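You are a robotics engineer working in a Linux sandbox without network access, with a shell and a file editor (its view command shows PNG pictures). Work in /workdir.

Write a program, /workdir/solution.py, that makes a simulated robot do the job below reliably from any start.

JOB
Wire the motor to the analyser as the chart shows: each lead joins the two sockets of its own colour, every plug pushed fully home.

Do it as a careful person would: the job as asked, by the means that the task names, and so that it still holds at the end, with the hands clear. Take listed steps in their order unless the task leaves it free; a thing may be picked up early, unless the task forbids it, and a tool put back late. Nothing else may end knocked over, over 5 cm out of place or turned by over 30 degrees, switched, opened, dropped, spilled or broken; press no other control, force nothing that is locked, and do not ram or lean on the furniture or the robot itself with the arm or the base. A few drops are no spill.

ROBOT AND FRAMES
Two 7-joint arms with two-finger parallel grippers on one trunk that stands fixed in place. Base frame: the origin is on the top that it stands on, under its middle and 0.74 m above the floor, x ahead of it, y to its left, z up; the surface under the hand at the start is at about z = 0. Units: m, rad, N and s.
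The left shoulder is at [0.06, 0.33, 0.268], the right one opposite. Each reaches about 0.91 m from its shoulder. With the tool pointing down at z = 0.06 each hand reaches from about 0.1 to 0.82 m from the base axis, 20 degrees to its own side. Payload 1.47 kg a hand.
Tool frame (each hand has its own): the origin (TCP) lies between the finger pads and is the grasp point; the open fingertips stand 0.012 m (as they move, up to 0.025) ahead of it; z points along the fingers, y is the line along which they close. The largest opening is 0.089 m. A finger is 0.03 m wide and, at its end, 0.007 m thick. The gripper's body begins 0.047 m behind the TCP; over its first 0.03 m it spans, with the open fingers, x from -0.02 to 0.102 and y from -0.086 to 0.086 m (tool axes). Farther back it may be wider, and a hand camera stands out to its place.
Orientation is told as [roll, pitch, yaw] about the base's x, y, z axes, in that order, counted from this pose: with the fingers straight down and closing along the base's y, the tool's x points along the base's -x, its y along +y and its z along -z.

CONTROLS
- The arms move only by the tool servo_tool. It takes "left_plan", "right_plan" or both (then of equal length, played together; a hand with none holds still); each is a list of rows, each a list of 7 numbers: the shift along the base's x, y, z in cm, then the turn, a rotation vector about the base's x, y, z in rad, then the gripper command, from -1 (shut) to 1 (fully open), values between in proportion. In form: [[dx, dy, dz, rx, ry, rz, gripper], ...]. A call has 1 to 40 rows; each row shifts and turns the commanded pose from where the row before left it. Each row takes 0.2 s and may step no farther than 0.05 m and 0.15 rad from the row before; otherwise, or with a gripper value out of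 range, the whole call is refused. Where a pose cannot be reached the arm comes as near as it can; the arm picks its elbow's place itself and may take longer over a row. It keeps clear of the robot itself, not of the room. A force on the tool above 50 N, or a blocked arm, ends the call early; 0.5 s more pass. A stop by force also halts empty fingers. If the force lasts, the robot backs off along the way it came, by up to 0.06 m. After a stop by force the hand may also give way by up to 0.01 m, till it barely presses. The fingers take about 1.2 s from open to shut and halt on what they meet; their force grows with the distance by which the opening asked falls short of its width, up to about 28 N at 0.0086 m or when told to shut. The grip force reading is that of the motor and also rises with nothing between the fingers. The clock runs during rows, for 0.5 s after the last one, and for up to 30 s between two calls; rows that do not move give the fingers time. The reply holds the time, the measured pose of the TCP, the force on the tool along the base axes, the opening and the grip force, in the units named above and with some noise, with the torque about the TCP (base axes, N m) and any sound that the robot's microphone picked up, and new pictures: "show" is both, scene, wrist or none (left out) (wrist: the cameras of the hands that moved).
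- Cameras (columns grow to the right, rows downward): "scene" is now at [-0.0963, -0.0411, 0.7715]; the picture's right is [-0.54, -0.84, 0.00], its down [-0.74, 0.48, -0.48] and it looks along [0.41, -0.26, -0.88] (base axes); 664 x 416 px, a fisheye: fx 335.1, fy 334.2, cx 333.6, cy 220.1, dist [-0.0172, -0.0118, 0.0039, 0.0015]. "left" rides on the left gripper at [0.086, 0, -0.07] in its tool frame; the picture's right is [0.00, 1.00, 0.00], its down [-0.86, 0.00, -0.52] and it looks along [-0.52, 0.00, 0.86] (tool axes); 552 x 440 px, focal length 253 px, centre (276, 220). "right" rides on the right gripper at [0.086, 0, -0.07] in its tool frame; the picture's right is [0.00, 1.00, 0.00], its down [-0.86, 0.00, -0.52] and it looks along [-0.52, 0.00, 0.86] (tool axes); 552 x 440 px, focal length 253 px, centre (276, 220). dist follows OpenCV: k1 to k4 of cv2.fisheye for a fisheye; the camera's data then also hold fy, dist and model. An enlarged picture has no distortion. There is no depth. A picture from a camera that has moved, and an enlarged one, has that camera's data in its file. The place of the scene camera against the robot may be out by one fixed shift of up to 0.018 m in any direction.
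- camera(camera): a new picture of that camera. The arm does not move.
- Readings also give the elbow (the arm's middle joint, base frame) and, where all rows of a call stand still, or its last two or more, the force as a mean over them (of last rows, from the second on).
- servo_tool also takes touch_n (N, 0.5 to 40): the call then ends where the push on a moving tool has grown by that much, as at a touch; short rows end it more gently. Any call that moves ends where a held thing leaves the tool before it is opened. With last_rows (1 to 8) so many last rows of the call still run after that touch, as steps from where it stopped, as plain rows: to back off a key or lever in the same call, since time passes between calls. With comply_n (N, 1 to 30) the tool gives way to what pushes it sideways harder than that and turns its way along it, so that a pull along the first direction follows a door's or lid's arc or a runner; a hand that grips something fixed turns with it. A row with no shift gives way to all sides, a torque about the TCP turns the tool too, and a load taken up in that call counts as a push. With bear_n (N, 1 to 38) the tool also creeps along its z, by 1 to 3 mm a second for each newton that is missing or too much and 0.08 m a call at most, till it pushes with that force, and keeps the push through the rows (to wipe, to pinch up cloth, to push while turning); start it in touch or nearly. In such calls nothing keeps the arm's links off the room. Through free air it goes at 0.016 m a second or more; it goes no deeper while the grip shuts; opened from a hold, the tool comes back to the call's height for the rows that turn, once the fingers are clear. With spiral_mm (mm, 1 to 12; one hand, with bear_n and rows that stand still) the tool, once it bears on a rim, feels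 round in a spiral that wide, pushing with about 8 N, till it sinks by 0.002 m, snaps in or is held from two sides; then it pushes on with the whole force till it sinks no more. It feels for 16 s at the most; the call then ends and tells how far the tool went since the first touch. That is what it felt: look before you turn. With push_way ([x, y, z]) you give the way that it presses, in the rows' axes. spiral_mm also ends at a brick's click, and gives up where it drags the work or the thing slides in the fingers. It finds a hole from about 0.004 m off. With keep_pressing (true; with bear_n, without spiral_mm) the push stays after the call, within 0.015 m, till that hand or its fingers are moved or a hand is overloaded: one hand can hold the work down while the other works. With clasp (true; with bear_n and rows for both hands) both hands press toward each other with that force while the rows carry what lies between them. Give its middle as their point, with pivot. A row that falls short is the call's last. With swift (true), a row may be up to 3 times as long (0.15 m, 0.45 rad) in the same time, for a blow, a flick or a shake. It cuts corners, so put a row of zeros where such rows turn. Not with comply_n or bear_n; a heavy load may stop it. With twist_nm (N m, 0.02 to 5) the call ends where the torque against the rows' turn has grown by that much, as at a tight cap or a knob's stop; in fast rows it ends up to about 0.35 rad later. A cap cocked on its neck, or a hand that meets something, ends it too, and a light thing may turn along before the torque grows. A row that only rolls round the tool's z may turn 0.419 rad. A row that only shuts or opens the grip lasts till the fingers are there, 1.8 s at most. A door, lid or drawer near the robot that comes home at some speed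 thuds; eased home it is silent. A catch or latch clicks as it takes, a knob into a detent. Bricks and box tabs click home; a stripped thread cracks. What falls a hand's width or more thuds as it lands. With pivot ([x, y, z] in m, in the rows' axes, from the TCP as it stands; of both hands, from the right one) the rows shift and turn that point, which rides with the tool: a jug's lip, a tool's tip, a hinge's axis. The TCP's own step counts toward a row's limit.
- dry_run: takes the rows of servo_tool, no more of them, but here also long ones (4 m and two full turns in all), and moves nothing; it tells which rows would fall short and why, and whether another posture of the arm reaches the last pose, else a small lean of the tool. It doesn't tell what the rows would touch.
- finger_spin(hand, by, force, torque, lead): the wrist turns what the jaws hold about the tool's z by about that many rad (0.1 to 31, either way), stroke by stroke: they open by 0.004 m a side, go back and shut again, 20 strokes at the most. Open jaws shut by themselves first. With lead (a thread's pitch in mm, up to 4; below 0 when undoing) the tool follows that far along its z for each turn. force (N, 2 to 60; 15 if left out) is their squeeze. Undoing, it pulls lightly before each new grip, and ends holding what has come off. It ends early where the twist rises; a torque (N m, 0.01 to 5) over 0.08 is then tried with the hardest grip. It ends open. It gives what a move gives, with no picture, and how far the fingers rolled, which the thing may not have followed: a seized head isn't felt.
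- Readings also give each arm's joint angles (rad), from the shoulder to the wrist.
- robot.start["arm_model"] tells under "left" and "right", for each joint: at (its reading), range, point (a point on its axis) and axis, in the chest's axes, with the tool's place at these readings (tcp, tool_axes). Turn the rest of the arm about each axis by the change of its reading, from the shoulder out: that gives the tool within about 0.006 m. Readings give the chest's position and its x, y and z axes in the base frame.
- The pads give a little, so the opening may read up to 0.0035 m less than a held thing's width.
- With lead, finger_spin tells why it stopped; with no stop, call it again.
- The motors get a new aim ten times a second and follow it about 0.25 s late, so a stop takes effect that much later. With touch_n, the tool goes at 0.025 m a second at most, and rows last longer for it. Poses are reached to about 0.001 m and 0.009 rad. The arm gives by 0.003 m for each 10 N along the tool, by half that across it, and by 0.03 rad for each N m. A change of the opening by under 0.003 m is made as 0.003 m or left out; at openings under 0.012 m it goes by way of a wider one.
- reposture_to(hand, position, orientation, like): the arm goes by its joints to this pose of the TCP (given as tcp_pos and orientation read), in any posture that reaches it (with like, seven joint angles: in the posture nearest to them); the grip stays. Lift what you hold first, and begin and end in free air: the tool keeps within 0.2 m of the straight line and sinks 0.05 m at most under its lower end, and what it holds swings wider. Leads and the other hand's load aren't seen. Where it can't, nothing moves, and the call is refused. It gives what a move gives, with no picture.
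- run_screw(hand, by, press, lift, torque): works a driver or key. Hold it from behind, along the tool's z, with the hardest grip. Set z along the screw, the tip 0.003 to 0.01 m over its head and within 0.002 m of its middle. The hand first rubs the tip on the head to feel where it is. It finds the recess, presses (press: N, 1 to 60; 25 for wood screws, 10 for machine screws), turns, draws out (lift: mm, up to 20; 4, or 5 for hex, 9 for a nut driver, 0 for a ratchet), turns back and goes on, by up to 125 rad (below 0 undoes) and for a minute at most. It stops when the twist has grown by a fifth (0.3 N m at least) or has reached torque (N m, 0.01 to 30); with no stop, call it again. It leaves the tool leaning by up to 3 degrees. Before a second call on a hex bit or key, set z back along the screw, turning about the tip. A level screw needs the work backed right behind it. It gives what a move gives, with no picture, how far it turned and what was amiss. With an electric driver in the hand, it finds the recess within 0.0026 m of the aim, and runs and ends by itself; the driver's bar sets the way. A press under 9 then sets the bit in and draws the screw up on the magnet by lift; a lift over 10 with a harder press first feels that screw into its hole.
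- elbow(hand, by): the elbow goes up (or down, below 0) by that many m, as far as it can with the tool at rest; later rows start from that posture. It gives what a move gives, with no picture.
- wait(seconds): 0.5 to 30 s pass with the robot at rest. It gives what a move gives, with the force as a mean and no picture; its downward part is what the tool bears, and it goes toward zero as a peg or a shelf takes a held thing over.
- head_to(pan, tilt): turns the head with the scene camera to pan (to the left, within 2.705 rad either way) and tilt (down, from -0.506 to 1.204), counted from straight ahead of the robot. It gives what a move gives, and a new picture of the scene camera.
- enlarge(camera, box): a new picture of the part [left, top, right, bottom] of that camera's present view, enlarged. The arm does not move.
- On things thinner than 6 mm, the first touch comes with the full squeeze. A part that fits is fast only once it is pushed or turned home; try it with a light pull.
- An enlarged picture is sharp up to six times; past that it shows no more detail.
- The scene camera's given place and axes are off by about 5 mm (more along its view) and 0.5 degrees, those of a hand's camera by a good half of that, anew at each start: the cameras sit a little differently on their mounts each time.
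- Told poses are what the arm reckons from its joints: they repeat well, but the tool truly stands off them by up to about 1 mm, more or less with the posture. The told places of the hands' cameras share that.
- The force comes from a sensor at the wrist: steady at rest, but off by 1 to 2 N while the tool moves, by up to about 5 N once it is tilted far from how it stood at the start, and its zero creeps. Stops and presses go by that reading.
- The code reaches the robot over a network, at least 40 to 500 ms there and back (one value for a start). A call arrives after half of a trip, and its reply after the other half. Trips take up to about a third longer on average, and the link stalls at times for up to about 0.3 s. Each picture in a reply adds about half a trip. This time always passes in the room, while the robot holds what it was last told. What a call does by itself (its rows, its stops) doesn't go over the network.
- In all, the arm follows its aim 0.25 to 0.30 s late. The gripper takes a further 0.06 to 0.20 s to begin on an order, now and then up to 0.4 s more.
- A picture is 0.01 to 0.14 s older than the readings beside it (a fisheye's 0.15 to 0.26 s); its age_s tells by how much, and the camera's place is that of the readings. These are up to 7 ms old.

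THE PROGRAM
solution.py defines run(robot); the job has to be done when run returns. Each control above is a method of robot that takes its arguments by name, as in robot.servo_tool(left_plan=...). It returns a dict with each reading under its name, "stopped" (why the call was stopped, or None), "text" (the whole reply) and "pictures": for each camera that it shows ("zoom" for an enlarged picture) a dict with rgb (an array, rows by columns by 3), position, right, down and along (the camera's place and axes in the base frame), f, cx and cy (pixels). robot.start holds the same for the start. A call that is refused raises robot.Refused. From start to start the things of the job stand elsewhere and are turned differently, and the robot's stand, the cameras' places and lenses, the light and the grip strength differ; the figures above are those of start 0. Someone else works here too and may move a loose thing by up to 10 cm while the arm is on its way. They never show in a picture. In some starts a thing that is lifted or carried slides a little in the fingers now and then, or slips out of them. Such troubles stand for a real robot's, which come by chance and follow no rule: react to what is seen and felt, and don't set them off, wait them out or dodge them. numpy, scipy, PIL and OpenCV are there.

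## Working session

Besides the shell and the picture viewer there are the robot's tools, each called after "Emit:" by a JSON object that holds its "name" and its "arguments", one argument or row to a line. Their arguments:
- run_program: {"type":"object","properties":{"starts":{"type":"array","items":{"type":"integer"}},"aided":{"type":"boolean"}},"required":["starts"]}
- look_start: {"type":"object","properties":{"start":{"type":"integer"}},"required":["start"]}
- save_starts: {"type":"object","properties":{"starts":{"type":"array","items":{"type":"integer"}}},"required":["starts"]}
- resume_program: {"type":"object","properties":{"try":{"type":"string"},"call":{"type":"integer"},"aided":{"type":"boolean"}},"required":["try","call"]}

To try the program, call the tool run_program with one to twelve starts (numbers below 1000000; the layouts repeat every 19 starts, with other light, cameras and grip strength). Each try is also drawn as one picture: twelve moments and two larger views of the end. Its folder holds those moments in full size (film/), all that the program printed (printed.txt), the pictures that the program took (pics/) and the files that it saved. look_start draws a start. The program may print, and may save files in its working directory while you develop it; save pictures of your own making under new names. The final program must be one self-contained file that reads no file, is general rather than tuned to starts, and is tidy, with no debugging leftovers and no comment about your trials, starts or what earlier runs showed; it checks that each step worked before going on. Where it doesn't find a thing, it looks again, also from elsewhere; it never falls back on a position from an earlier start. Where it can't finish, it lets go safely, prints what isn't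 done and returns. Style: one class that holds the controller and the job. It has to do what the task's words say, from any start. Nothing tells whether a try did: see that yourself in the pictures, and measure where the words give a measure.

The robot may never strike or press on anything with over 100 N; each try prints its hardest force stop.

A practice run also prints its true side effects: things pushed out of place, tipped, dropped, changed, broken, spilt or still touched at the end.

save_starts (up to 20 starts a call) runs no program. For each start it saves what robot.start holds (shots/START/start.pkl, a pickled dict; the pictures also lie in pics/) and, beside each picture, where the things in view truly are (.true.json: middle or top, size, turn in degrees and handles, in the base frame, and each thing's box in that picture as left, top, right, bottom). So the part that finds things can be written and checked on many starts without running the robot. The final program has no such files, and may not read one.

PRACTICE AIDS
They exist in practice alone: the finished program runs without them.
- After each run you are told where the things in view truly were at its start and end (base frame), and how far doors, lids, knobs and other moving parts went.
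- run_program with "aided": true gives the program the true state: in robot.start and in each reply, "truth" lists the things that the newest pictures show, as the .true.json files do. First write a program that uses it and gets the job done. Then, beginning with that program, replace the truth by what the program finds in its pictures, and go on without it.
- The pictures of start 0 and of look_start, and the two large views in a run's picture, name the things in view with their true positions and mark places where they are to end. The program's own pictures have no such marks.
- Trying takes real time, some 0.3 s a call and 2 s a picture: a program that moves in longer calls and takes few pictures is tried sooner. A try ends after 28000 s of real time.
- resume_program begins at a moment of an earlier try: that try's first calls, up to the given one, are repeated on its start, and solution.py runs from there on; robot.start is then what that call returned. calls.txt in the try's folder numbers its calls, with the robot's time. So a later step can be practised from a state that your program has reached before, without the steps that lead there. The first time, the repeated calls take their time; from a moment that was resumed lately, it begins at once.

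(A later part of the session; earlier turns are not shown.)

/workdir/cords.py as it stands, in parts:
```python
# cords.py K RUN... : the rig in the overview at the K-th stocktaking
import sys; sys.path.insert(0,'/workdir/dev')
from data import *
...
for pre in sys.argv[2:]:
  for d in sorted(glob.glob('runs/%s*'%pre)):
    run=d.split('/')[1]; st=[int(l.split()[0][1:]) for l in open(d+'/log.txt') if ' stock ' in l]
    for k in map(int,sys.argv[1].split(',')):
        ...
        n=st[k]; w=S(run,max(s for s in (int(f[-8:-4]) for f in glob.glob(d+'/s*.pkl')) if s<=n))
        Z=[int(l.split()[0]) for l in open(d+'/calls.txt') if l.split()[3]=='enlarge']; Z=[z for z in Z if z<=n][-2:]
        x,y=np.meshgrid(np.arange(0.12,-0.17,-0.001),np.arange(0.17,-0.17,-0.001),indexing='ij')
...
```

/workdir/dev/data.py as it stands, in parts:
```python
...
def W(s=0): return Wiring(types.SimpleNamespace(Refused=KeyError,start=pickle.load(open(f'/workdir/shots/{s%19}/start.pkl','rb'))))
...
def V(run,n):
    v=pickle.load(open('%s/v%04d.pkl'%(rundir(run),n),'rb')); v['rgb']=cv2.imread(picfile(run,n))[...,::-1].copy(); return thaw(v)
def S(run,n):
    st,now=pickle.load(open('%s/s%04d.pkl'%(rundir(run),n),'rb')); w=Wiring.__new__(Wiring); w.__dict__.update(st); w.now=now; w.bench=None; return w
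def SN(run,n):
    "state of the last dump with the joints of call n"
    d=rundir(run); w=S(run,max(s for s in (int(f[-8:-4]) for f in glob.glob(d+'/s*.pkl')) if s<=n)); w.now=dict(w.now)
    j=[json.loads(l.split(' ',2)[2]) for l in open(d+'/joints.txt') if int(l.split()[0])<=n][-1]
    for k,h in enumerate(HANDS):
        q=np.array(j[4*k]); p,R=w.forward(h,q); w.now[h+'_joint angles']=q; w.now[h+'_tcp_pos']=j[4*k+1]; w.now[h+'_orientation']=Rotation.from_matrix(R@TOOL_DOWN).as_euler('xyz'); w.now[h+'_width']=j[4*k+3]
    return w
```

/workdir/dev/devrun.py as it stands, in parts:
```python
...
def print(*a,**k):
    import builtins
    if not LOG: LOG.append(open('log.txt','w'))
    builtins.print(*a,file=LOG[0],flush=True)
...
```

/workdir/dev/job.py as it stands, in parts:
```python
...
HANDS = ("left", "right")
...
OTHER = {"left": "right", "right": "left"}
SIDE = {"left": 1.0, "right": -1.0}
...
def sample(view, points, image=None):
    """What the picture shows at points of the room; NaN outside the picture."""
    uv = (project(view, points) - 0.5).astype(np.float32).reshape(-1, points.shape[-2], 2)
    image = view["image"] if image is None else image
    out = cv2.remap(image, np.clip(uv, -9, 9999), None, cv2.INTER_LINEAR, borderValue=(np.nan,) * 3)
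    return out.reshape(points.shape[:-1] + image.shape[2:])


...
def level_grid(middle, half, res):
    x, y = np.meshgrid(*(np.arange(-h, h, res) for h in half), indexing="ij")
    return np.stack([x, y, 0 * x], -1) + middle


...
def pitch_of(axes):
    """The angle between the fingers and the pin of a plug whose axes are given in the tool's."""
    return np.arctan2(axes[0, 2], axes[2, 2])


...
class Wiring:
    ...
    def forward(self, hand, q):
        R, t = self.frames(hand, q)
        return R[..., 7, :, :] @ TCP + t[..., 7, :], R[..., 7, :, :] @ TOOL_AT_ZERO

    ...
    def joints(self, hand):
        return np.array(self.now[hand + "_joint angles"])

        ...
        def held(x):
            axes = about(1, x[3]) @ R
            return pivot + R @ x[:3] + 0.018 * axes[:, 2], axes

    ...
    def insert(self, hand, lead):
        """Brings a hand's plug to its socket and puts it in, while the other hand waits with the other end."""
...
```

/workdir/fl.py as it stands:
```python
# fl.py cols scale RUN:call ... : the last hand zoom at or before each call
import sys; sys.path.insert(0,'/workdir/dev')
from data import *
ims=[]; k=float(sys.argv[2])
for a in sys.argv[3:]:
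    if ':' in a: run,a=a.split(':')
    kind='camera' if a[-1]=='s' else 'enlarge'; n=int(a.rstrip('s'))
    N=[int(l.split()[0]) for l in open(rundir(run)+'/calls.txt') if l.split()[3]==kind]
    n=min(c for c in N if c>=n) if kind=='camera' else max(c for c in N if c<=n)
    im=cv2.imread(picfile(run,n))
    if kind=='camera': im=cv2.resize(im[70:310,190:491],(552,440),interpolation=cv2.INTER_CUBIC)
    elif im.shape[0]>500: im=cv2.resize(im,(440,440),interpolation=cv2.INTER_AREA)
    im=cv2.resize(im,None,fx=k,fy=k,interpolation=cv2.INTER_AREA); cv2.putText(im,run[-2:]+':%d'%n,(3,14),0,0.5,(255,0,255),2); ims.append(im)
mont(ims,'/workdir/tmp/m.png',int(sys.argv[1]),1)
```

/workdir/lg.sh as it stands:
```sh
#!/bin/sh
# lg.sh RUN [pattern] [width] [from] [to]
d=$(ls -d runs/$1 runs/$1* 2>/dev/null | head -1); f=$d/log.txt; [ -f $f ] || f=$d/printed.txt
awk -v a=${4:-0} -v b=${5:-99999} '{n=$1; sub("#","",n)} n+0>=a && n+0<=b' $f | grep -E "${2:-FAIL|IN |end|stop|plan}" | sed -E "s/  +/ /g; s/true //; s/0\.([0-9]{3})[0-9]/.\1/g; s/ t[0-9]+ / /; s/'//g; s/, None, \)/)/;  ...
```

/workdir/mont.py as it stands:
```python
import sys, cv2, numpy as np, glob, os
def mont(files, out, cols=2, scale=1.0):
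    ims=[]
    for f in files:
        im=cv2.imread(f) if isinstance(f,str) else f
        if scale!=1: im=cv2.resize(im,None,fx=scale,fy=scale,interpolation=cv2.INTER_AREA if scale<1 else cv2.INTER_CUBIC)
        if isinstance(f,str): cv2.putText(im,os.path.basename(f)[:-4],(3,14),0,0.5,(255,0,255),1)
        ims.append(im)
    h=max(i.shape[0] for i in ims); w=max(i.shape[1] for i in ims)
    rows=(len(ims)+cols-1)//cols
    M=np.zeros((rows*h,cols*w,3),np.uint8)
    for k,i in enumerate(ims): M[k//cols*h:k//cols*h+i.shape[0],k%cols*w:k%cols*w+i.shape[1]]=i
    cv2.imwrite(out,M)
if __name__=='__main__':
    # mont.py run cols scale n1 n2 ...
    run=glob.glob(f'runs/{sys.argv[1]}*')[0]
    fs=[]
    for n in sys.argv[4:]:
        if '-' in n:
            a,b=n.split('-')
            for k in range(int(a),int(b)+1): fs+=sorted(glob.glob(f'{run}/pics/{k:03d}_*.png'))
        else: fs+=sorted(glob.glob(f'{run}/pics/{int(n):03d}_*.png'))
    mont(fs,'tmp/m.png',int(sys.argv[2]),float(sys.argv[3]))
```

```bash
cd /workdir; ./lg.sh 058_start80 "FAIL|IN |RAKED|UNPL|GAPS|end|press 1[38]" 170 0 2000 | cut -c1-170; python3 fl.py 3 0.8 058_start80:749 815 1005 1085 360s 2000 2>&1 | tail -1
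```

```text
#171 press 13 False z0 80.2 0.0:-1,-1,6 -1.1:-1,-0,7 -1.5:-1,-0,8 -2.0:-2,0,10 -2.1:-1,1,11 -2.4:-2,2,14 -2.3,-1,0
#179 press 18 True z0 78.0 0.0,-0,3 -0.1,1,5 -0.1,2,11 -0.2:-0,1,13 -0.4:-1,2,15 -4.3,-1,7 -4.3,-2,3
#180 IN (black, motor) | err [-1.3 0.3 -0.5] yaw17 tilt87
#237 press 13 False z0 80.7 0.0:-2,-1,4 -0.3:-1,-1,6 -0.8:-2,-2,9 -2.1:-2,-2,9 -2.4:-1,-2,11 -2.6:-1,-2,13 -2.5,-0,-0
#248 press 18 False z0 78.2 0.0,-1,3 0.0,-2,6 0.0,-0,8 -0.2:-1,-1,13 -1.0:-2,-2,15 -1.0:-0,-2,16 -2.4:-0,-2,16 -2.6:-1,-1,18 -2.9:-1,-1,21 -2.5,2,2
#257 IN (black, analyser) | err [-0.4 0.6 -0.5] yaw16 tilt88
#266 GAPS left bla 0.3(0.23)
#270 GAPS right bla 0.0(0.24)
#398 press 13 False z0 81.4 0.0,-1,3 -0.2:-1,-0,8 -0.9:-1,-2,10 -1.0:-2,-0,11 -1.5:-2,-1,13 -1.3,2,0
#406 press 18 True z0 80.1 0.0,2,2 -0.1:-0,-1,8 -0.1:-1,0,11 -0.4:-2,-1,13 -0.7:-2,-0,15 -3.6,0,9 -3.6,0,2
#407 IN (yellow, analyser) | err [-0.2 -0.6 -1. ] yaw66 tilt89
#453 press 13 False z0 81.5 0.0:-1,-1,6 -0.1:-0,1,8 -0.5:-1,-0,10 -1.2:-1,0,12 -1.4:-1,0,13 -1.2,-2,0
#460 press 18 True z0 80.3 0.0,0,6 0.0:-0,1,9 -0.1:-1,2,12 -0.3:-1,0,14 -3.3:-1,-0,8 -3.3,-3,0
#461 IN (yellow, motor) | err [-0.7 1. -1. ] yaw62 tilt90
#470 GAPS left bla 0.2(0.25) yel 0.7(0.37)
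#474 GAPS right bla 0.0(0.24) yel 0.0(0.35)
#630 press 13 False z0 82.4 0.0:-1,0,4 0.0:-1,1,7 -0.2:-2,-1,9 -2.2:-2,1,7 -2.6:-1,0,12 -2.7:-2,2,13 -3.0:-2,0,16 -2.9,-3,0
#638 press 18 False z0 79.5 0.0,-0,3 0.0,1,7 -0.1:-0,1,10 -0.1:-1,2,13 -0.1:-2,0,16 -0.2:-2,1,22 0.0,-3,0
#652 IN (blue, motor) | err [-0.5 0.7 0. ] yaw-25 tilt89
#699 press 13 False z0 80.7 0.0,-0,3 -0.2:-1,0,8 -0.9:-1,-1,10 -1.1:-2,-0,11 -1.4:-0,-0,12 -1.9:-1,-1,14 -1.8,1,2
#709 press 18 False z0 78.9 0.0,1,2 -0.1:-1,-1,9 -0.2:-2,-2,12 -0.2:-1,-0,13 -1.1:-0,0,13 -1.5:-1,-0,15 -2.1:-2,-0,18 -2.4:-3,-1,22 -1.7,2,1
#724 FAIL the blue plug springs back from its socket [advance, insert, push_home]
#749 RAKED
#779 press 13 False z0 87.4 0.0,-1,6 -2.4,-1,3 -3.1,-1,4 -3.4,-1,6 -3.9:-0,-1,8 -4.4:-1,-0,10 -4.6:-1,-0,11 -5.1:-2,-1,13 -5.0,3,0
#789 press 18 True z0 82.4 0.0,1,4 0.0:-1,0,6 -0.1:-2,-1,12 -0.3:-1,-1,14 -1.5:-1,-1,14 -2.1:-2,0,15 -2.7:-2,-1,15 -2.7:-1,0,18 -1.1,2,3
#790 FAIL the blue plug springs back from its socket [advance, insert, push_home]
#815 RAKED
#953 press 13 False z0 89.0 0.0,-1,4 -0.2:-0,-1,6 -0.6,-2,8 -0.9:-0,-2,10 -1.4:-1,-1,12 -2.8,-1,12 -3.2:-1,-2,15 -3.2,2,-1
#962 press 18 False z0 85.8 0.0,1,2 0.0,-1,6 0.0,-0,8 0.0:-2,-1,11 -0.2:-2,-2,16 -0.4:-2,-2,18 -1.1:-2,-2,19 -1.0,4,-2
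#979 FAIL the blue plug springs back from its socket [advance, insert, push_home]
#1005 RAKED
#1037 press 13 False z0 82.7 0.0:-0,-0,3 0.0:-1,-1,6 -0.2:-0,-1,8 -0.7:-1,-2,11 -1.1:-1,-1,12 -1.8:-2,-1,15 -1.5,2,0
#1047 press 18 False z0 81.2 0.0,1,3 -0.1:-1,-1,9 -0.1:-1,-1,12 -0.1:-1,-0,14 -0.5:-2,-0,16 -1.9:-2,-0,15 -2.1:-1,-1,18 -2.3:-2,-1,21 -1.7,2,1
#1059 FAIL the blue plug springs back from its socket [advance, insert, push_home]
#1085 RAKED
#1117 press 13 False z0 85.9 0.0,-0,3 -0.3:-2,1,8 -0.6:-1,-1,10 -0.8:-1,0,10 -1.6:-2,0,13 -1.4,2,0
#1127 press 18 True z0 84.4 0.0,1,3 0.0:-1,-0,9 0.0:-1,-1,12 -0.3:-1,-1,14 -0.8:-2,-0,16 -2.3:-0,-0,14 -2.7:-2,-2,16 -3.2:-1,-0,16 -3.1,2,2
#1128 IN (blue, analyser) | err [-0. 0. -1.] yaw197 tilt89
#1137 GAPS left bla 0.3(0.25) yel 0.4(0.32) blu 0.0(0.11)
#1141 GAPS right bla 0.0(0.28) yel 0.3(0.36) blu 2.5(0.45)
#1224 FAIL the orange plug is caught askew [advance, catch]
#1364 press 13 False z0 81.7 0.0,0,3 0.0:-0,1,6 -0.2:-1,1,9 -0.6:-1,1,11 -1.0:-1,2,13 -1.4:-1,1,15 -1.2,-2,-0
#1373 press 18 True z0 80.5 0.0,0,3 0.0:-1,1,6 -0.1:-2,2,12 -0.2:-1,0,13 -0.4:-2,1,15 -2.0:-1,0,14 -5.2,-0,8 -5.1,-2,0
#1374 IN (orange, motor) | err [-0.9 1.4 -1. ] yaw13 tilt89
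#1423 press 13 False z0 88.5 0.0:-0,-0,3 -0.1:-1,-1,6 -0.1:-3,0,11 -3.8:-2,-0,4 -4.3:-2,-1,5 -6.4:-1,-0,3 -7.1:-1,-0,4 -7.9:-1,-1,7 -8.2:-2,-1,8 -8.7:-2,-1,10 -9.1:-2,0,1
#1431 press 18 True z0 79.2 0.0,-0,6 0.0:-0,-1,8 0.0:-1,-1,11 -0.1:-2,0,14 -0.5:-2,0,16 -4.5:-1,1,9 -4.4,2,-0
#1432 IN (orange, analyser) | err [-0.4 -0.3 0. ] yaw-73 tilt89
#1440 GAPS left bla 0.5(0.24) yel 0.6(0.40) blu 0.0(0.20) ora 0.0(0.28)
#1444 GAPS right bla 0.0(0.28) yel 0.3(0.36) blu 2.6(0.71) ora 0.0(0.26)
#1460 UNPLUGGED right
#1482 RAKED
#1515 press 13 False z0 86.7 0.0:-0,-0,3 -0.1:-1,-1,5 -0.5,-1,7 -1.2:-2,-1,9 -1.8:-1,-2,12 -1.9:-1,-0,12 -2.4:-2,-1,15 -2.3,1,2
#1524 press 18 False z0 84.3 0.0,-0,5 0.0,-1,8 0.0:-0,0,10 0.0:-1,0,13 -0.1:-1,-0,15 -1.9:-2,-2,16 -2.1:-2,-1,18 -1.6,-0,3
#1535 IN (blue, analyser) | err [-0. 0. -4.] yaw197 tilt89
#1544 GAPS left bla 0.4(0.27) yel 0.8(0.38) blu 0.0(0.10) ora 0.0(0.30)
#1548 GAPS right bla 0.0(0.26) yel 0.2(0.32) ora 0.0(0.24) blu 2.3(0.56)
#1564 UNPLUGGED right
#1585 RAKED
#1615 press 13 False z0 91.9 0.0:-0,-1,4 -0.2:-1,-1,6 -2.6:-0,1,3 -3.5:-1,-0,5 -3.7,-1,6 -3.8:-0,0,8 -4.7:-1,-1,10 -5.1:-2,-0,13 -4.8,2,1
#1625 press 18 True z0 87.0 0.0:-0,0,4 0.0,-0,7 0.0:-0,-1,9 0.0:-1,-0,12 -0.3:-2,-0,14 -0.8:-2,-0,15 -2.5:-0,-1,15 -3.4:-1,-1,16 -3.5,1,1
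#1626 IN (blue, analyser) | err [-0. 0. -2.] yaw197 tilt88
#1635 GAPS left bla 0.4(0.25) yel 0.8(0.39) blu 0.0(0.08) ora 0.0(0.26)
#1639 GAPS right bla 0.0(0.27) yel 0.2(0.34) ora 0.0(0.27) blu 1.6(0.35)
#1644 end 8 {black: 0, yellow: 0, blue: 7, orange: 1}
```

View /workdir/tmp/m.png

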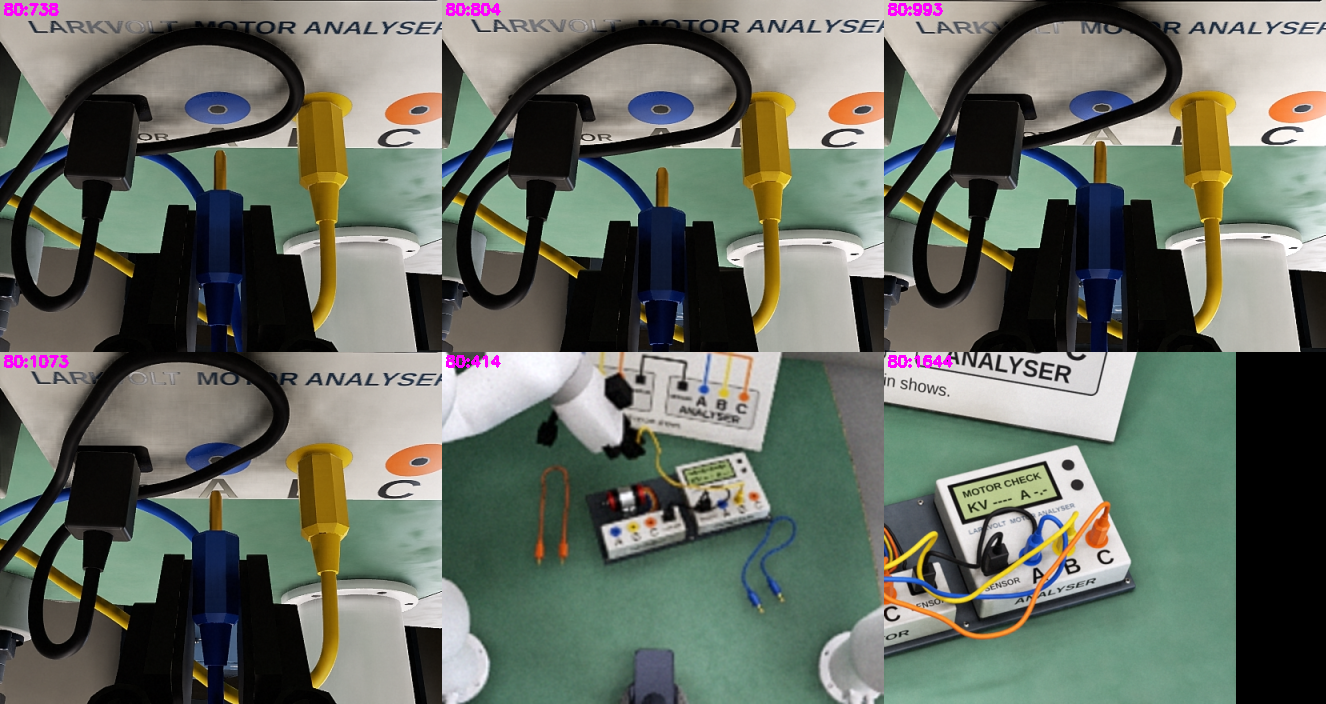

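```bash
cd /workdir; cat cords.py; cat > tw.py <<'E'
import sys,re; sys.path.insert(0,'/workdir/dev')
from data import *
lead=sys.argv[1]; out=[]
for d in sorted(sum((glob.glob('runs/%s*'%p) for p in sys.argv[2:]),[])):
    run=os.path.basename(d)
    if not os.path.exists(d+'/log.txt'): continue
    L=open(d+'/log.txt').read().split('\n'); cur=None; last=None; ins=0; first=True
    for l in L:
        a=l.split()
        if len(a)>3 and a[2]=='==': cur=a[3]
        if len(a)>2 and a[2]=='close' and cur==lead: n=int(a[0][1:])
        if len(a)>2 and a[2]=='CAUGHT' and cur==lead: last=(n,a[3])
        if len(a)>2 and a[2]=='IN' and lead in l: ins+=1; second=a[4][1]
        if len(a)>2 and a[2]=='stock' and ins>=2:
            n,c=last; h=OTHER[c]; w=SN(run+'/',n) if False else None
            j=[json.loads(x.split(' ',2)[2]) for x in open(d+'/joints.txt') if int(x.split()[0])<=n][-1]; w=W(0)
            R={k:w.forward(k,np.array(j[4*i]))[1] for i,k in enumerate(HANDS)}
            sw={k:SIDE[k]*(np.arctan2(-R[k][0,1],R[k][1,1])) for k in HANDS}
            tau=(sw[h]-np.pi/2+4)%(2*np.pi)-4; tw=(sw[c]+tau-np.pi/2)*SIDE[h]
            m=int(a[0][1:]); N=[int(x.split()[0]) for x in open(d+'/calls.txt') if x.split()[3]=='enlarge' and int(x.split()[0])<=m]
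            v=V(run,N[-1]); v2=V(run,N[-2]); st=S(run,max(s for s in (int(f[-8:-4]) for f in glob.glob(d+'/s*.pkl')) if s<=m))
            g=level_grid((0,0,0.04),(0.13,0.13),0.0012); P=st.rig[0]+g@st.rig[1].T-0.05*st.rig[1][:,0]
            im=np.where(g[...,1:2]>0,np.nan_to_num(sample(v2,P)),np.nan_to_num(sample(v,P)))
            im=np.ascontiguousarray(np.uint8(np.clip(im,0,1)*255)[::-1,::-1,::-1]); cv2.putText(im,'%s %.1f %s%s'%(run[1:3]+'_'+run[9:],tw,h[0],second),(2,14),0,0.5,(255,0,255),2); out.append((tw,im)); break
out.sort(key=lambda o:o[0]); print(len(out)); mont([o[1] for o in out],'/workdir/tmp/m.png',8,1)
E
python3 tw.py black 054 055 057 058
```

```text
# cords.py K RUN... : the rig in the overview at the K-th stocktaking
import sys; sys.path.insert(0,'/workdir/dev')
from data import *
ims=[]
for pre in sys.argv[2:]:
  for d in sorted(glob.glob('runs/%s*'%pre)):
    run=d.split('/')[1]; st=[int(l.split()[0][1:]) for l in open(d+'/log.txt') if ' stock ' in l]
    for k in map(int,sys.argv[1].split(',')):
        if k>=len(st): continue
        n=st[k]; w=S(run,max(s for s in (int(f[-8:-4]) for f in glob.glob(d+'/s*.pkl')) if s<=n))
        Z=[int(l.split()[0]) for l in open(d+'/calls.txt') if l.split()[3]=='enlarge']; Z=[z for z in Z if z<=n][-2:]
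        x,y=np.meshgrid(np.arange(0.12,-0.17,-0.001),np.arange(0.17,-0.17,-0.001),indexing='ij')
        P=np.stack([x,y,0*x+FACE],-1)@w.rig[1].T+w.rig[0]
        a,b=(sample(V(run,z),P) for z in Z); im=np.where(np.isnan(a)|((P[...,1:2]<0)&~np.isnan(b)),b,a)
        im=(np.nan_to_num(im).clip(0,1)*255).astype(np.uint8)[...,::-1].copy(); cv2.putText(im,run[1:3]+':'+run[9:]+' %d'%k,(3,14),0,0.5,(255,0,255),2); ims.append(im)
mont(ims,'/workdir/tmp/m.png',4,1)
29
```

View /workdir/tmp/m.png

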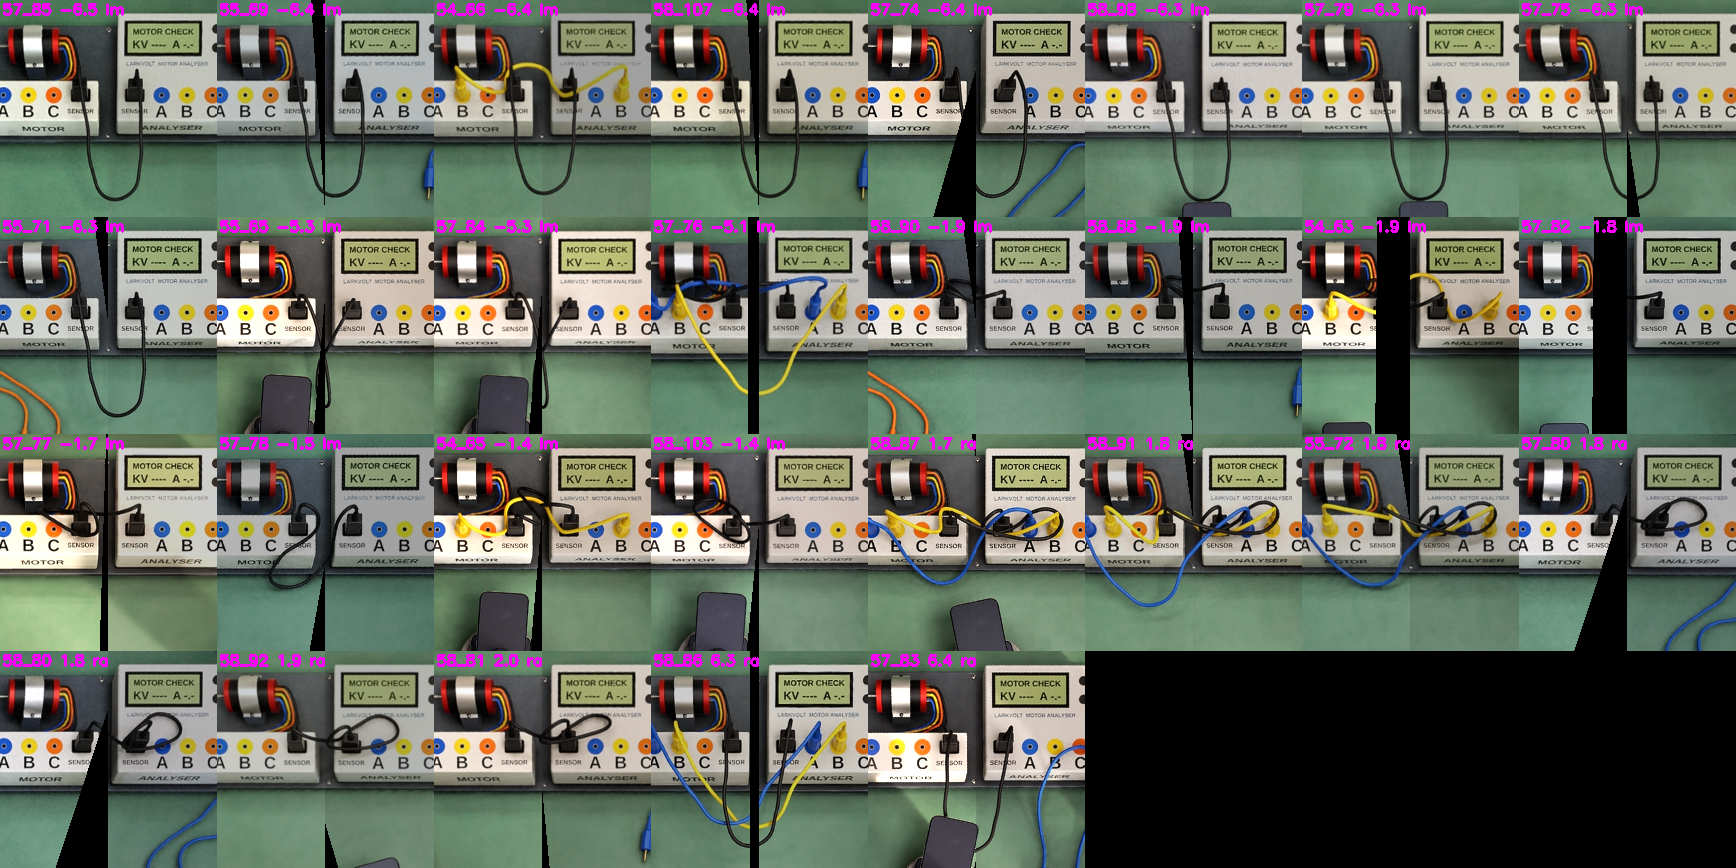

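```bash
cd /workdir; sed -i 's/tw=(sw\[c\]+tau-np.pi\/2)\*SIDE\[h\]/tw=(sw[c]+tau-np.pi\/2+np.pi)%(2*np.pi)-np.pi/; s/(0.13,0.13),0.0012/(0.14,0.17),0.0016/' tw.py; python3 tw.py yellow 057 058; cp tmp/m.png tmp/m1.png; python3 tw.py blue 057 058; python3 -c "
import cv2,numpy as np
a,b=cv2.imread('tmp/m1.png'),cv2.imread('tmp/m.png'); cv2.imwrite('tmp/m.png',np.vstack([a,b]))"
cat > tw2.py <<'E'
import sys,re; sys.path.insert(0,'/workdir/dev')
from data import *
wrap=lambda a:(a+np.pi)%(2*np.pi)-np.pi
for d in sorted(sum((glob.glob('runs/%s*'%p) for p in sys.argv[1:]),[])):
    run=os.path.basename(d)
    L=open(d+'/log.txt').read().split('\n'); cur=None; txt=''; J={int(x.split()[0]):x for x in open(d+'/joints.txt')}; w=W(0)
    for l in L:
        a=l.split()
        if len(a)>3 and a[2]=='==': cur=a[3]; sn=int(a[0][1:])
        if cur!='black' or len(a)<3: continue
        if a[2]=='PICKED':
            st=S(run,sn); P=[p for p,_ in st.loose['black']]; k=int(a[0][1:]); hand='left' if 'left' in l else 'right'
            tcp=np.array(json.loads(J[max(n for n in J if n<=k)].split(' ',2)[2])[1+4*(hand=='right')]); P.sort(key=lambda p:np.linalg.norm((p[0]-tcp)[:2]))
            txt+=' PICK %s side%+d man%s'%(hand[0],np.sign(np.cross(P[0][1][:,2],P[-1][0]-P[0][0])[2])*SIDE[hand],re.findall(r'[\d.]+',l.split('black')[1])[0][0])
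        if a[2]=='close':
            j=json.loads(J[max(n for n in J if n<=int(a[0][1:]))].split(' ',2)[2]); c='left' if j[3]>0.025 else 'right'; h=OTHER[c]
            R={k:w.forward(k,np.array(j[4*i]))[1] for i,k in enumerate(HANDS)}
            sw={k:wrap(SIDE[k]*(np.arctan2(-R[k][0,1],R[k][1,1])+np.pi)) for k in HANDS}
            fl=pitch_of(S(run,sn).grips[h].held[1])<0
            tau=wrap(sw[h]-np.pi/2+np.pi*fl); txt+=' | t%.1f s%.1f tw%.1f'%(tau,sw[c],wrap(tau+sw[c]-np.pi/2))
        if a[2]=='IN': break
    print(run[1:3],run[9:],txt)
E
python3 tw2.py 054 055 057 058
```

```text
23
23
54 63  PICK r side+1 man3 | t0.3 s1.4 tw0.1 | t-1.4 s1.0 tw-1.9
54 65  PICK r side+1 man3 | t-0.0 s1.4 tw-0.1 | t-1.0 s1.1 tw-1.5 | t-0.9 s1.0 tw-1.4
54 66  PICK r side-1 man3 | t-0.0 s1.3 tw-0.3 | t-0.0 s1.5 tw-0.1
54 69  PICK r side-1 man3 | t-0.0 s1.2 tw-0.4 | t0.0 s1.5 tw-0.1
55 65  PICK r side+1 man3 | t-2.4 s1.0 tw-3.0 | t1.5 s1.0 tw1.0
55 69  PICK r side-1 man3 | t-0.0 s1.3 tw-0.2 | t0.0 s1.5 tw-0.1
55 71  PICK r side-1 man3 | t-0.0 s1.4 tw-0.2 | t-0.0 s1.5 tw-0.0
55 72  PICK l side+1 man3 | t0.4 s1.4 tw0.2 | t-1.3 s1.0 tw-1.8
57 74  PICK r side-1 man3 | t0.0 s1.4 tw-0.2 | t-0.0 s1.5 tw-0.1
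57 75  PICK r side-1 man3 | t0.0 s1.4 tw-0.2 | t-0.0 s1.5 tw-0.0
57 76  PICK r side-1 man3 | t-0.4 s1.0 tw-0.9 | t1.9 s0.9 tw1.2
57 77  PICK r side+1 man3 | t0.3 s1.4 tw0.1 | t-1.3 s1.1 tw-1.7
57 78  PICK r side+1 man0 | t-0.0 s0.8 tw-0.8 | t-1.0 s1.1 tw-1.5
57 79  PICK r side-1 man3 | t-0.0 s1.2 tw-0.4 | t0.0 s1.5 tw-0.1
57 80  PICK l side+1 man3 | t0.3 s1.4 tw0.2 | t-1.4 s1.1 tw-1.8
57 81 
57 82  PICK r side+1 man3 | t0.4 s1.3 tw0.2 | t-1.3 s1.1 tw-1.8
57 83  PICK l side-1 man3 | t-0.0 s1.4 tw-0.2 | t-0.0 s1.5 tw-0.1
57 84  PICK r side+1 man3 | t-2.5 s1.0 tw-3.0 | t1.6 s1.0 tw1.0
57 85  PICK r side-1 man3 | t-0.0 s1.3 tw-0.3 | t-0.0 s1.4 tw-0.2
58 103  PICK r side+1 man3 | t0.0 s1.5 tw-0.1 | t-1.0 s1.1 tw-1.4
58 107  PICK r side-1 man3 | t-0.0 s1.3 tw-0.2 | t0.0 s1.5 tw-0.1
58 80  PICK l side+1 man3 | t0.3 s1.4 tw0.2 | t-1.5 s1.2 tw-1.8
58 81  PICK l side+1 man3 | t0.3 s1.2 tw-0.0 | t-1.4 s0.9 tw-2.0
58 86  PICK l side-1 man0 | t0.0 s1.3 tw-0.3 | t0.0 s1.5 tw-0.0
58 87  PICK l side+1 man3 | t0.5 s1.3 tw0.2 | t-1.2 s1.1 tw-1.7
58 88  PICK r side+1 man3 | t0.3 s1.5 tw0.2 | t-1.5 s1.1 tw-1.9
58 89  PICK r side+1 man0 | t0.3 s1.5 tw0.2 | t-1.3 s1.2 tw-1.6
58 90  PICK r side+1 man3 | t0.3 s1.4 tw0.1 | t-1.4 s1.1 tw-1.9
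58 91  PICK l side+1 man3 | t0.4 s1.3 tw0.2 | t-1.4 s1.2 tw-1.8
58 92  PICK l side+1 man0 | t0.3 s1.4 tw0.2 | t-1.4 s1.0 tw-1.9
58 98  PICK r side-1 man3 | t-0.0 s1.4 tw-0.2 | t0.0 s1.5 tw-0.1
```

View /workdir/tmp/m.png

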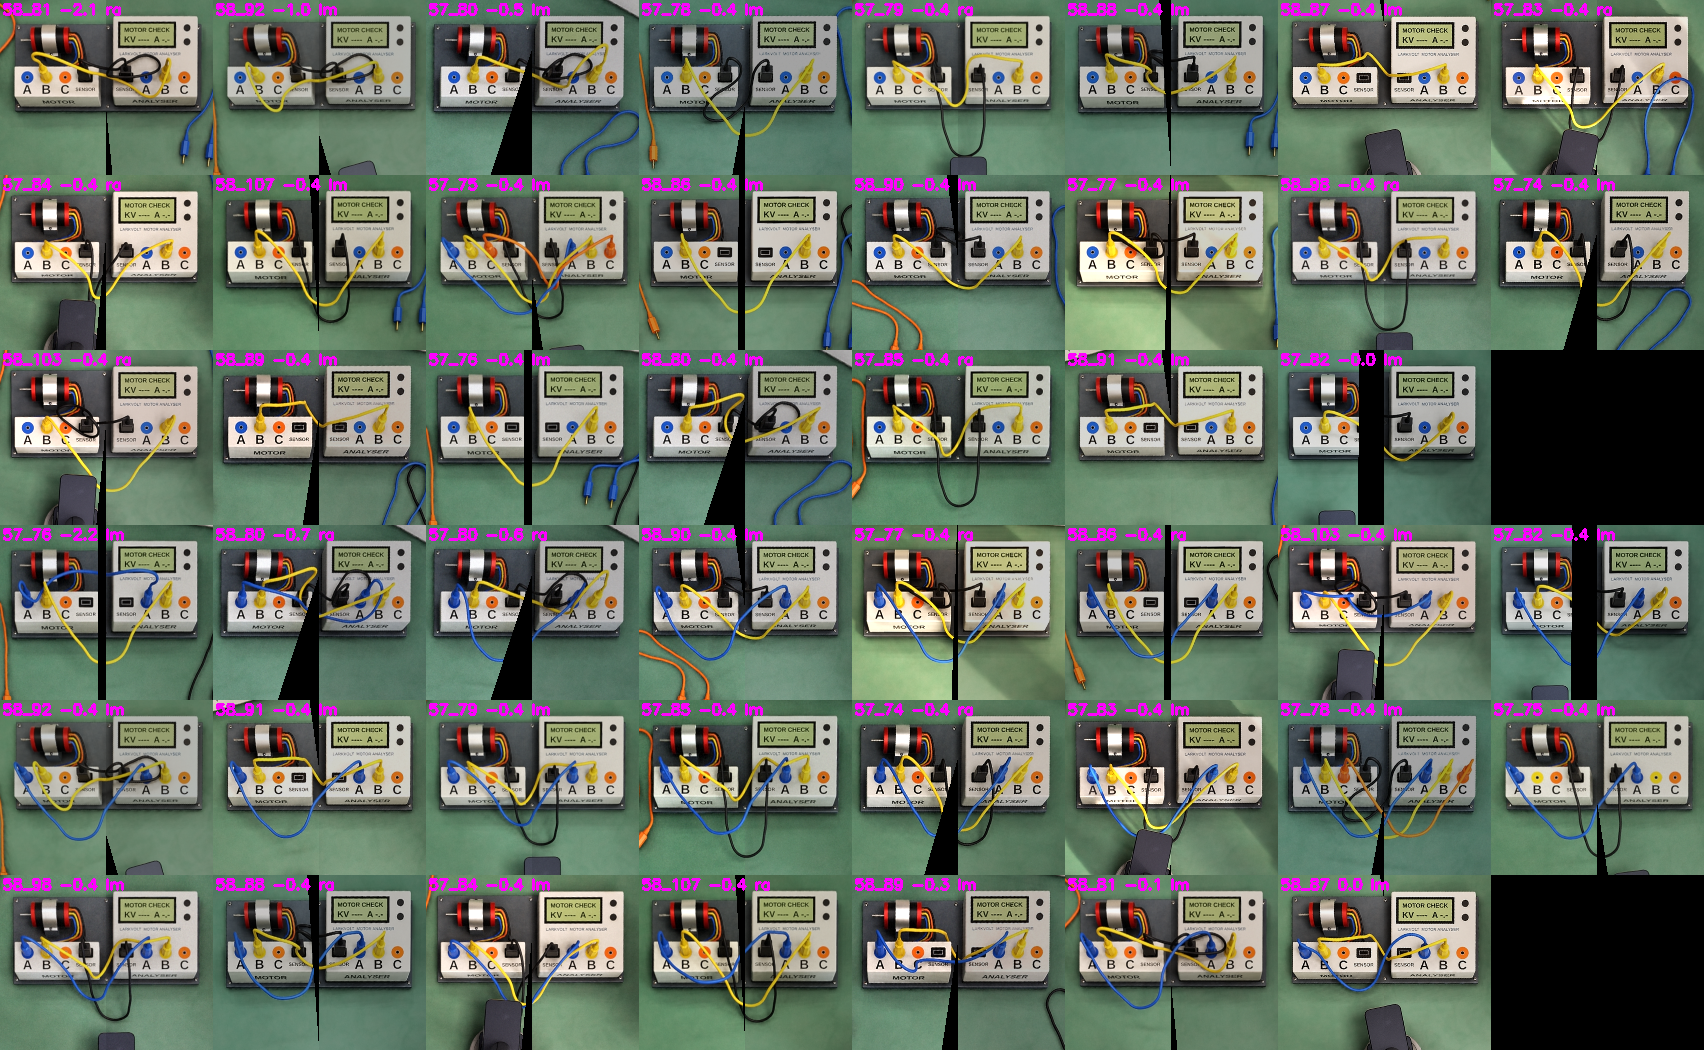

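```bash
cd /workdir; sed -i "s/sys.argv\[1:\]/sys.argv[2:]/; s/'black'/sys.argv[1]/g" tw2.py; python3 tw2.py yellow 057 058 | cut -c1-90; cat dev/parts/10_geometry.py | grep -n -A12 -E "def best_of|def nearest_hands|def beyond"
```

```text
57 74  PICK r side+1 man0 | t0.0 s1.1 tw-0.4 | t-0.0 s1.2 tw-0.4
57 75  PICK r side+1 man0 | t0.0 s1.1 tw-0.4 | t-0.0 s1.2 tw-0.4
57 76  PICK r side-1 man0 | t0.0 s1.1 tw-0.4 | t0.0 s1.1 tw-0.4
57 77  PICK r side+1 man3 | t-0.0 s1.2 tw-0.4 | t0.0 s1.1 tw-0.4
57 78  PICK r side-1 man0 | t0.0 s1.1 tw-0.4 | t-0.0 s1.1 tw-0.4
57 79  PICK l side+1 man0 | t0.0 s1.2 tw-0.4 | t-0.0 s1.1 tw-0.4
57 80  PICK r side+1 man0 | t0.0 s1.1 tw-0.4 | t-0.0 s1.2 tw-0.4 | t-0.6 s1.6 tw-0.5
57 81 
57 82  PICK r side+1 man3 | t-0.0 s1.2 tw-0.4 | t0.2 s1.3 tw-0.0
57 83  PICK l side+1 man0 | t0.0 s1.2 tw-0.4 | t-0.0 s1.1 tw-0.4
57 84  PICK l side+1 man3 | t-0.0 s1.1 tw-0.4 | t-0.0 s1.2 tw-0.4
57 85  PICK l side+1 man0 | t0.0 s1.2 tw-0.4 | t0.0 s1.2 tw-0.4
58 103  PICK l side-1 man3 | t-0.0 s1.2 tw-0.4 | t0.0 s1.2 tw-0.4
58 107  PICK r side+1 man0 | t-0.0 s1.1 tw-0.4 | t-0.0 s1.2 tw-0.4
58 80  PICK r side+1 man0 | t0.0 s1.1 tw-0.4 | t-0.0 s1.2 tw-0.4
58 81  PICK l side-1 man0 | t-0.5 s1.1 tw-0.9 | t-1.4 s0.8 tw-2.1
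58 86  PICK r side-1 man3 | t-0.0 s1.1 tw-0.4 | t0.0 s1.1 tw-0.4
58 87  PICK r side+1 man3 | t-0.0 s1.1 tw-0.4 | t-0.0 s1.1 tw-0.4
58 88  PICK r side+1 man0 | t-0.0 s1.2 tw-0.4 | t-0.0 s1.2 tw-0.4
58 89  PICK r side+1 man3 | t0.0 s1.1 tw-0.4 | t0.0 s1.2 tw-0.4
58 90  PICK r side+1 man0 | t0.0 s1.2 tw-0.4 | t0.0 s1.1 tw-0.4
58 91  PICK r side+1 man0 | t0.0 s1.1 tw-0.4 | t0.0 s1.2 tw-0.4
58 92  PICK l side+1 man0 | t-0.0 s1.1 tw-0.4 | t-0.2 s1.3 tw-0.5 | t-0.6 s1.2 tw-1.0
58 98  PICK l side+1 man0 | t-0.0 s1.1 tw-0.4 | t0.0 s1.1 tw-0.4
65:def beyond(values, limits):
66-    return values - np.clip(values, *limits)
67-
68-
69-def heading(v):
70-    return np.arctan2(v[1], v[0])
71-
72-
73-def tool_axes(yaw, lean):
74-    """Fingers leaning toward the camera's side, which faces the robot at yaw 0."""
75-    return about(2, yaw) @ about(1, lean) @ TOOL_DOWN
76-
77-
78:def nearest_hands(point):
79-    return HANDS if point[1] > 0 else HANDS[::-1]
80-
81-
82:def best_of(plans):
83-    """The first plan with ample room, else the roomiest one that has any."""
84-    best = None
85-    for plan in plans:
86-        if plan.room > (best.room + 0.002 if best else 0):
87-            best = plan
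88-            if best.room > AMPLE:
89-                break
90-    return best
91-
92-
93-def box(low, high, origin=(0, 0, 0), axes=np.eye(3)):
94-    low, high = np.array(low, float), np.array(high, float)
```

```bash
cd /workdir; for s in 103 91; do ./lg.sh 058_start$s "GAPS|UNPL|FAIL|IN " 120; done | cut -c1-110; grep -h GAPS runs/05[78]*/log.txt | grep -oE "bla [0-9.None]+\([0-9.]+\)" | sort -k2 -n | tail -12 | tr '\n' ' '; ./lg.sh 058_start87 "FAIL|touch|PICK|UNPL|pop|spot|GAPS" 170 640 1100
```

```text
#208 IN (black, analyser) | err [ 0.8 1.1 -0.5] yaw5 tilt88
#233 FAIL the pin does not meet the rigs face [advance, insert, enter]
#314 IN (black, motor) | err [ 1.8 1.4 -1.5] yaw4 tilt85
#323 GAPS left bla 2.7(0.27)
#327 GAPS right bla 0.0(0.18)
#461 IN (yellow, motor) | err [-0. 1.7 -1. ] yaw50 tilt89
#517 IN (yellow, analyser) | err [ 1.6 1.3 -1. ] yaw2 tilt89
#526 GAPS left bla 2.3(0.27) yel 1.3(0.41)
#530 GAPS right bla 0.0(0.18) yel 0.0(0.21)
#677 IN (blue, analyser) | err [ 1.3 1.2 -0. ] yaw46 tilt89
#743 IN (blue, motor) | err [-0.3 1.7 -0. ] yaw50 tilt88
#752 GAPS left bla 2.2(0.32) yel 1.2(0.40) blu 0.0(0.13)
#756 GAPS right bla 0.0(0.20) yel 0.0(0.32) blu 0.0(0.34)
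#891 IN (orange, analyser) | err [ 1.9 1.4 -1. ] yaw-19 tilt89
#954 IN (orange, motor) | err [ 0.3 1.8 -0. ] yaw7 tilt89
#963 GAPS left bla 2.1(0.26) yel 1.2(0.42) blu 0.0(0.13) ora 0.0(0.36)
#967 GAPS right bla 0.0(0.19) yel 0.0(0.27) blu 0.0(0.35) ora 0.0(0.30)
#983 UNPLUGGED left
#1047 IN (black, motor) | err [-0.2 1.4 -0.5] yaw4 tilt87
#1056 GAPS left yel 1.1(0.40) blu 0.0(0.13) ora 0.0(0.35) bla 1.0(0.29)
#1060 GAPS right bla 0.0(0.17) yel 0.0(0.28) blu 0.0(0.37) ora 0.0(0.32)
#152 IN (yellow, analyser) | err [ 0.6 -1.8 -1. ] yaw35 tilt88
#199 IN (yellow, motor) | err [ 0.2 -0.4 -1. ] yaw34 tilt88
#207 GAPS left yel 0.7(0.34)
#211 GAPS right yel 0.0(0.39)
#340 IN (blue, analyser) | err [-0.4 -1.2 -1. ] yaw-58 tilt89
#393 IN (blue, motor) | err [-0.7 0.1 -1. ] yaw-29 tilt90
#401 GAPS left yel 0.5(0.29) blu 0.2(0.27)
#405 GAPS right yel 0.0(0.34) blu 0.0(0.31)
#575 IN (black, motor) | err [-0.2 -1.1 -1.5] yaw-9 tilt88
#625 IN (black, analyser) | err [-1. -1.6 -0.5] yaw-9 tilt88
#633 GAPS left yel 0.6(0.32) blu 0.2(0.25) bla 1.7(0.24)
#637 GAPS right yel 0.0(0.36) blu 0.0(0.17) bla 0.1(0.22)
#771 IN (orange, analyser) | err [ 0.6 -1.3 -1. ] yaw260 tilt90
#823 IN (orange, motor) | err [ 0.2 -0. -0. ] yaw35 tilt89
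#831 GAPS left yel 0.8(0.35) blu 0.2(0.24) bla 1.7(0.24) ora 0.0(0.26)
#835 GAPS right yel 0.8(0.28) blu 0.0(0.18) bla 0.0(0.27) ora 0.0(0.30)
bla 1.4(0.11) bla 1.4(0.11) bla 1.4(0.14) bla 1.4(0.15) bla 1.4(0.16) bla 1.5(0.16) bla 1.7(0.24) bla 1.7(0.24) bla 2.1(0.26) bla 2.2(0.32) bla 2.3(0.27) bla 2.7(0.27) #661 GAPS left yel 0.3(0.32) blu 0.0(0.18) bla None(0.20)
#665 GAPS right yel 0.0(0.28) blu 0.0(0.20) bla 0.2(0.25)
#675 spot [.158 .182 .008] h-139 t-4.3 r0 [0.81 0.84] | err [-0.9 -0.2 -0.6] yaw41 tilt-6
#678 touch 7 [.168 0.191 .038] [-0.2 1. 0.9]
#679 FAIL the right hand has shut on nothing [advance, pick_up, shut]
#687 FAIL no free way for the arm [inspect, park, travel]
#693 GAPS right yel 0.0(0.28) blu 0.0(0.00) bla 0.3(0.26)
#694 FAIL no free way for the arm [take_stock, overview, park, travel]
#707 spot [.149 .206 .007] h-165 t-3.1 r-5 [0.84 0.79] | err [ 0.3 -1.7 1.3] yaw15 tilt0
#710 touch 7 [.161 .210 .039] [-1. 0.7 0.1]
#711 FAIL the right hand has shut on nothing [advance, pick_up, shut]
#721 GAPS left yel 0.4(0.32) blu 0.0(0.00)
#725 GAPS right yel 0.0(0.27) blu 0.0(0.22) bla 0.2(0.24)
#737 touch 8 [ .177 -.052 .081] [2. 2.8 0.4]
 #739 [heard: pop]
#741 UNPLUGGED right
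 #746 [heard: pop]
#746 touch 10 [ .290 -.114 0.398 ] [-0.4 0.7 -0.5]
#747 FAIL the right hand or its lead is caught [advance, catch, present, carry]
#967 GAPS left yel 0.3(0.30) blu 0.0(0.20) bla 1.2(0.18)
#971 GAPS right yel 0.0(0.26) blu 0.0(0.23) bla 0.2(0.23)
#981 spot [.159 .183 .008] h-140 t-5.6 r0 [0.79 0.84] | err [-0.6 -0.3 -0.3] yaw41 tilt-7
#984 touch 7 [.163 .187 .038] [-0.6 0.1 0.2]
#987 PICKED orange [ 3.14 -0.35 0.03] [(right, .012)]
#1024 touch 10 [ .296 -.124 .444] [-0.7 0.9 -0.6]
#1024 FAIL stopped in row 2 (right hand): the held thing left the tool; the commanded pose is now the measured one [together, carry, glide]
#1033 GAPS left yel 0.2(0.33) blu 0.0(0.17) bla 1.1(0.18)
#1037 GAPS right yel 0.0(0.24) blu 0.0(0.21) bla 0.2(0.23)
#1047 spot [.351 -.091 .006] h32 t8.9 r-0 [0.75 0.82] | err [-0.4 -0. -0.1] yaw121 tilt9
#1054 PICKED orange [0. 0. 0.03] [(right, .012)]
```

```bash
cd /workdir; python3 fl.py 4 0.7 058_start103:265 486 058_start91:740 058_start87:660 670 680 690 700 670s 690s 710s 745s
```

```text
(no output)
```

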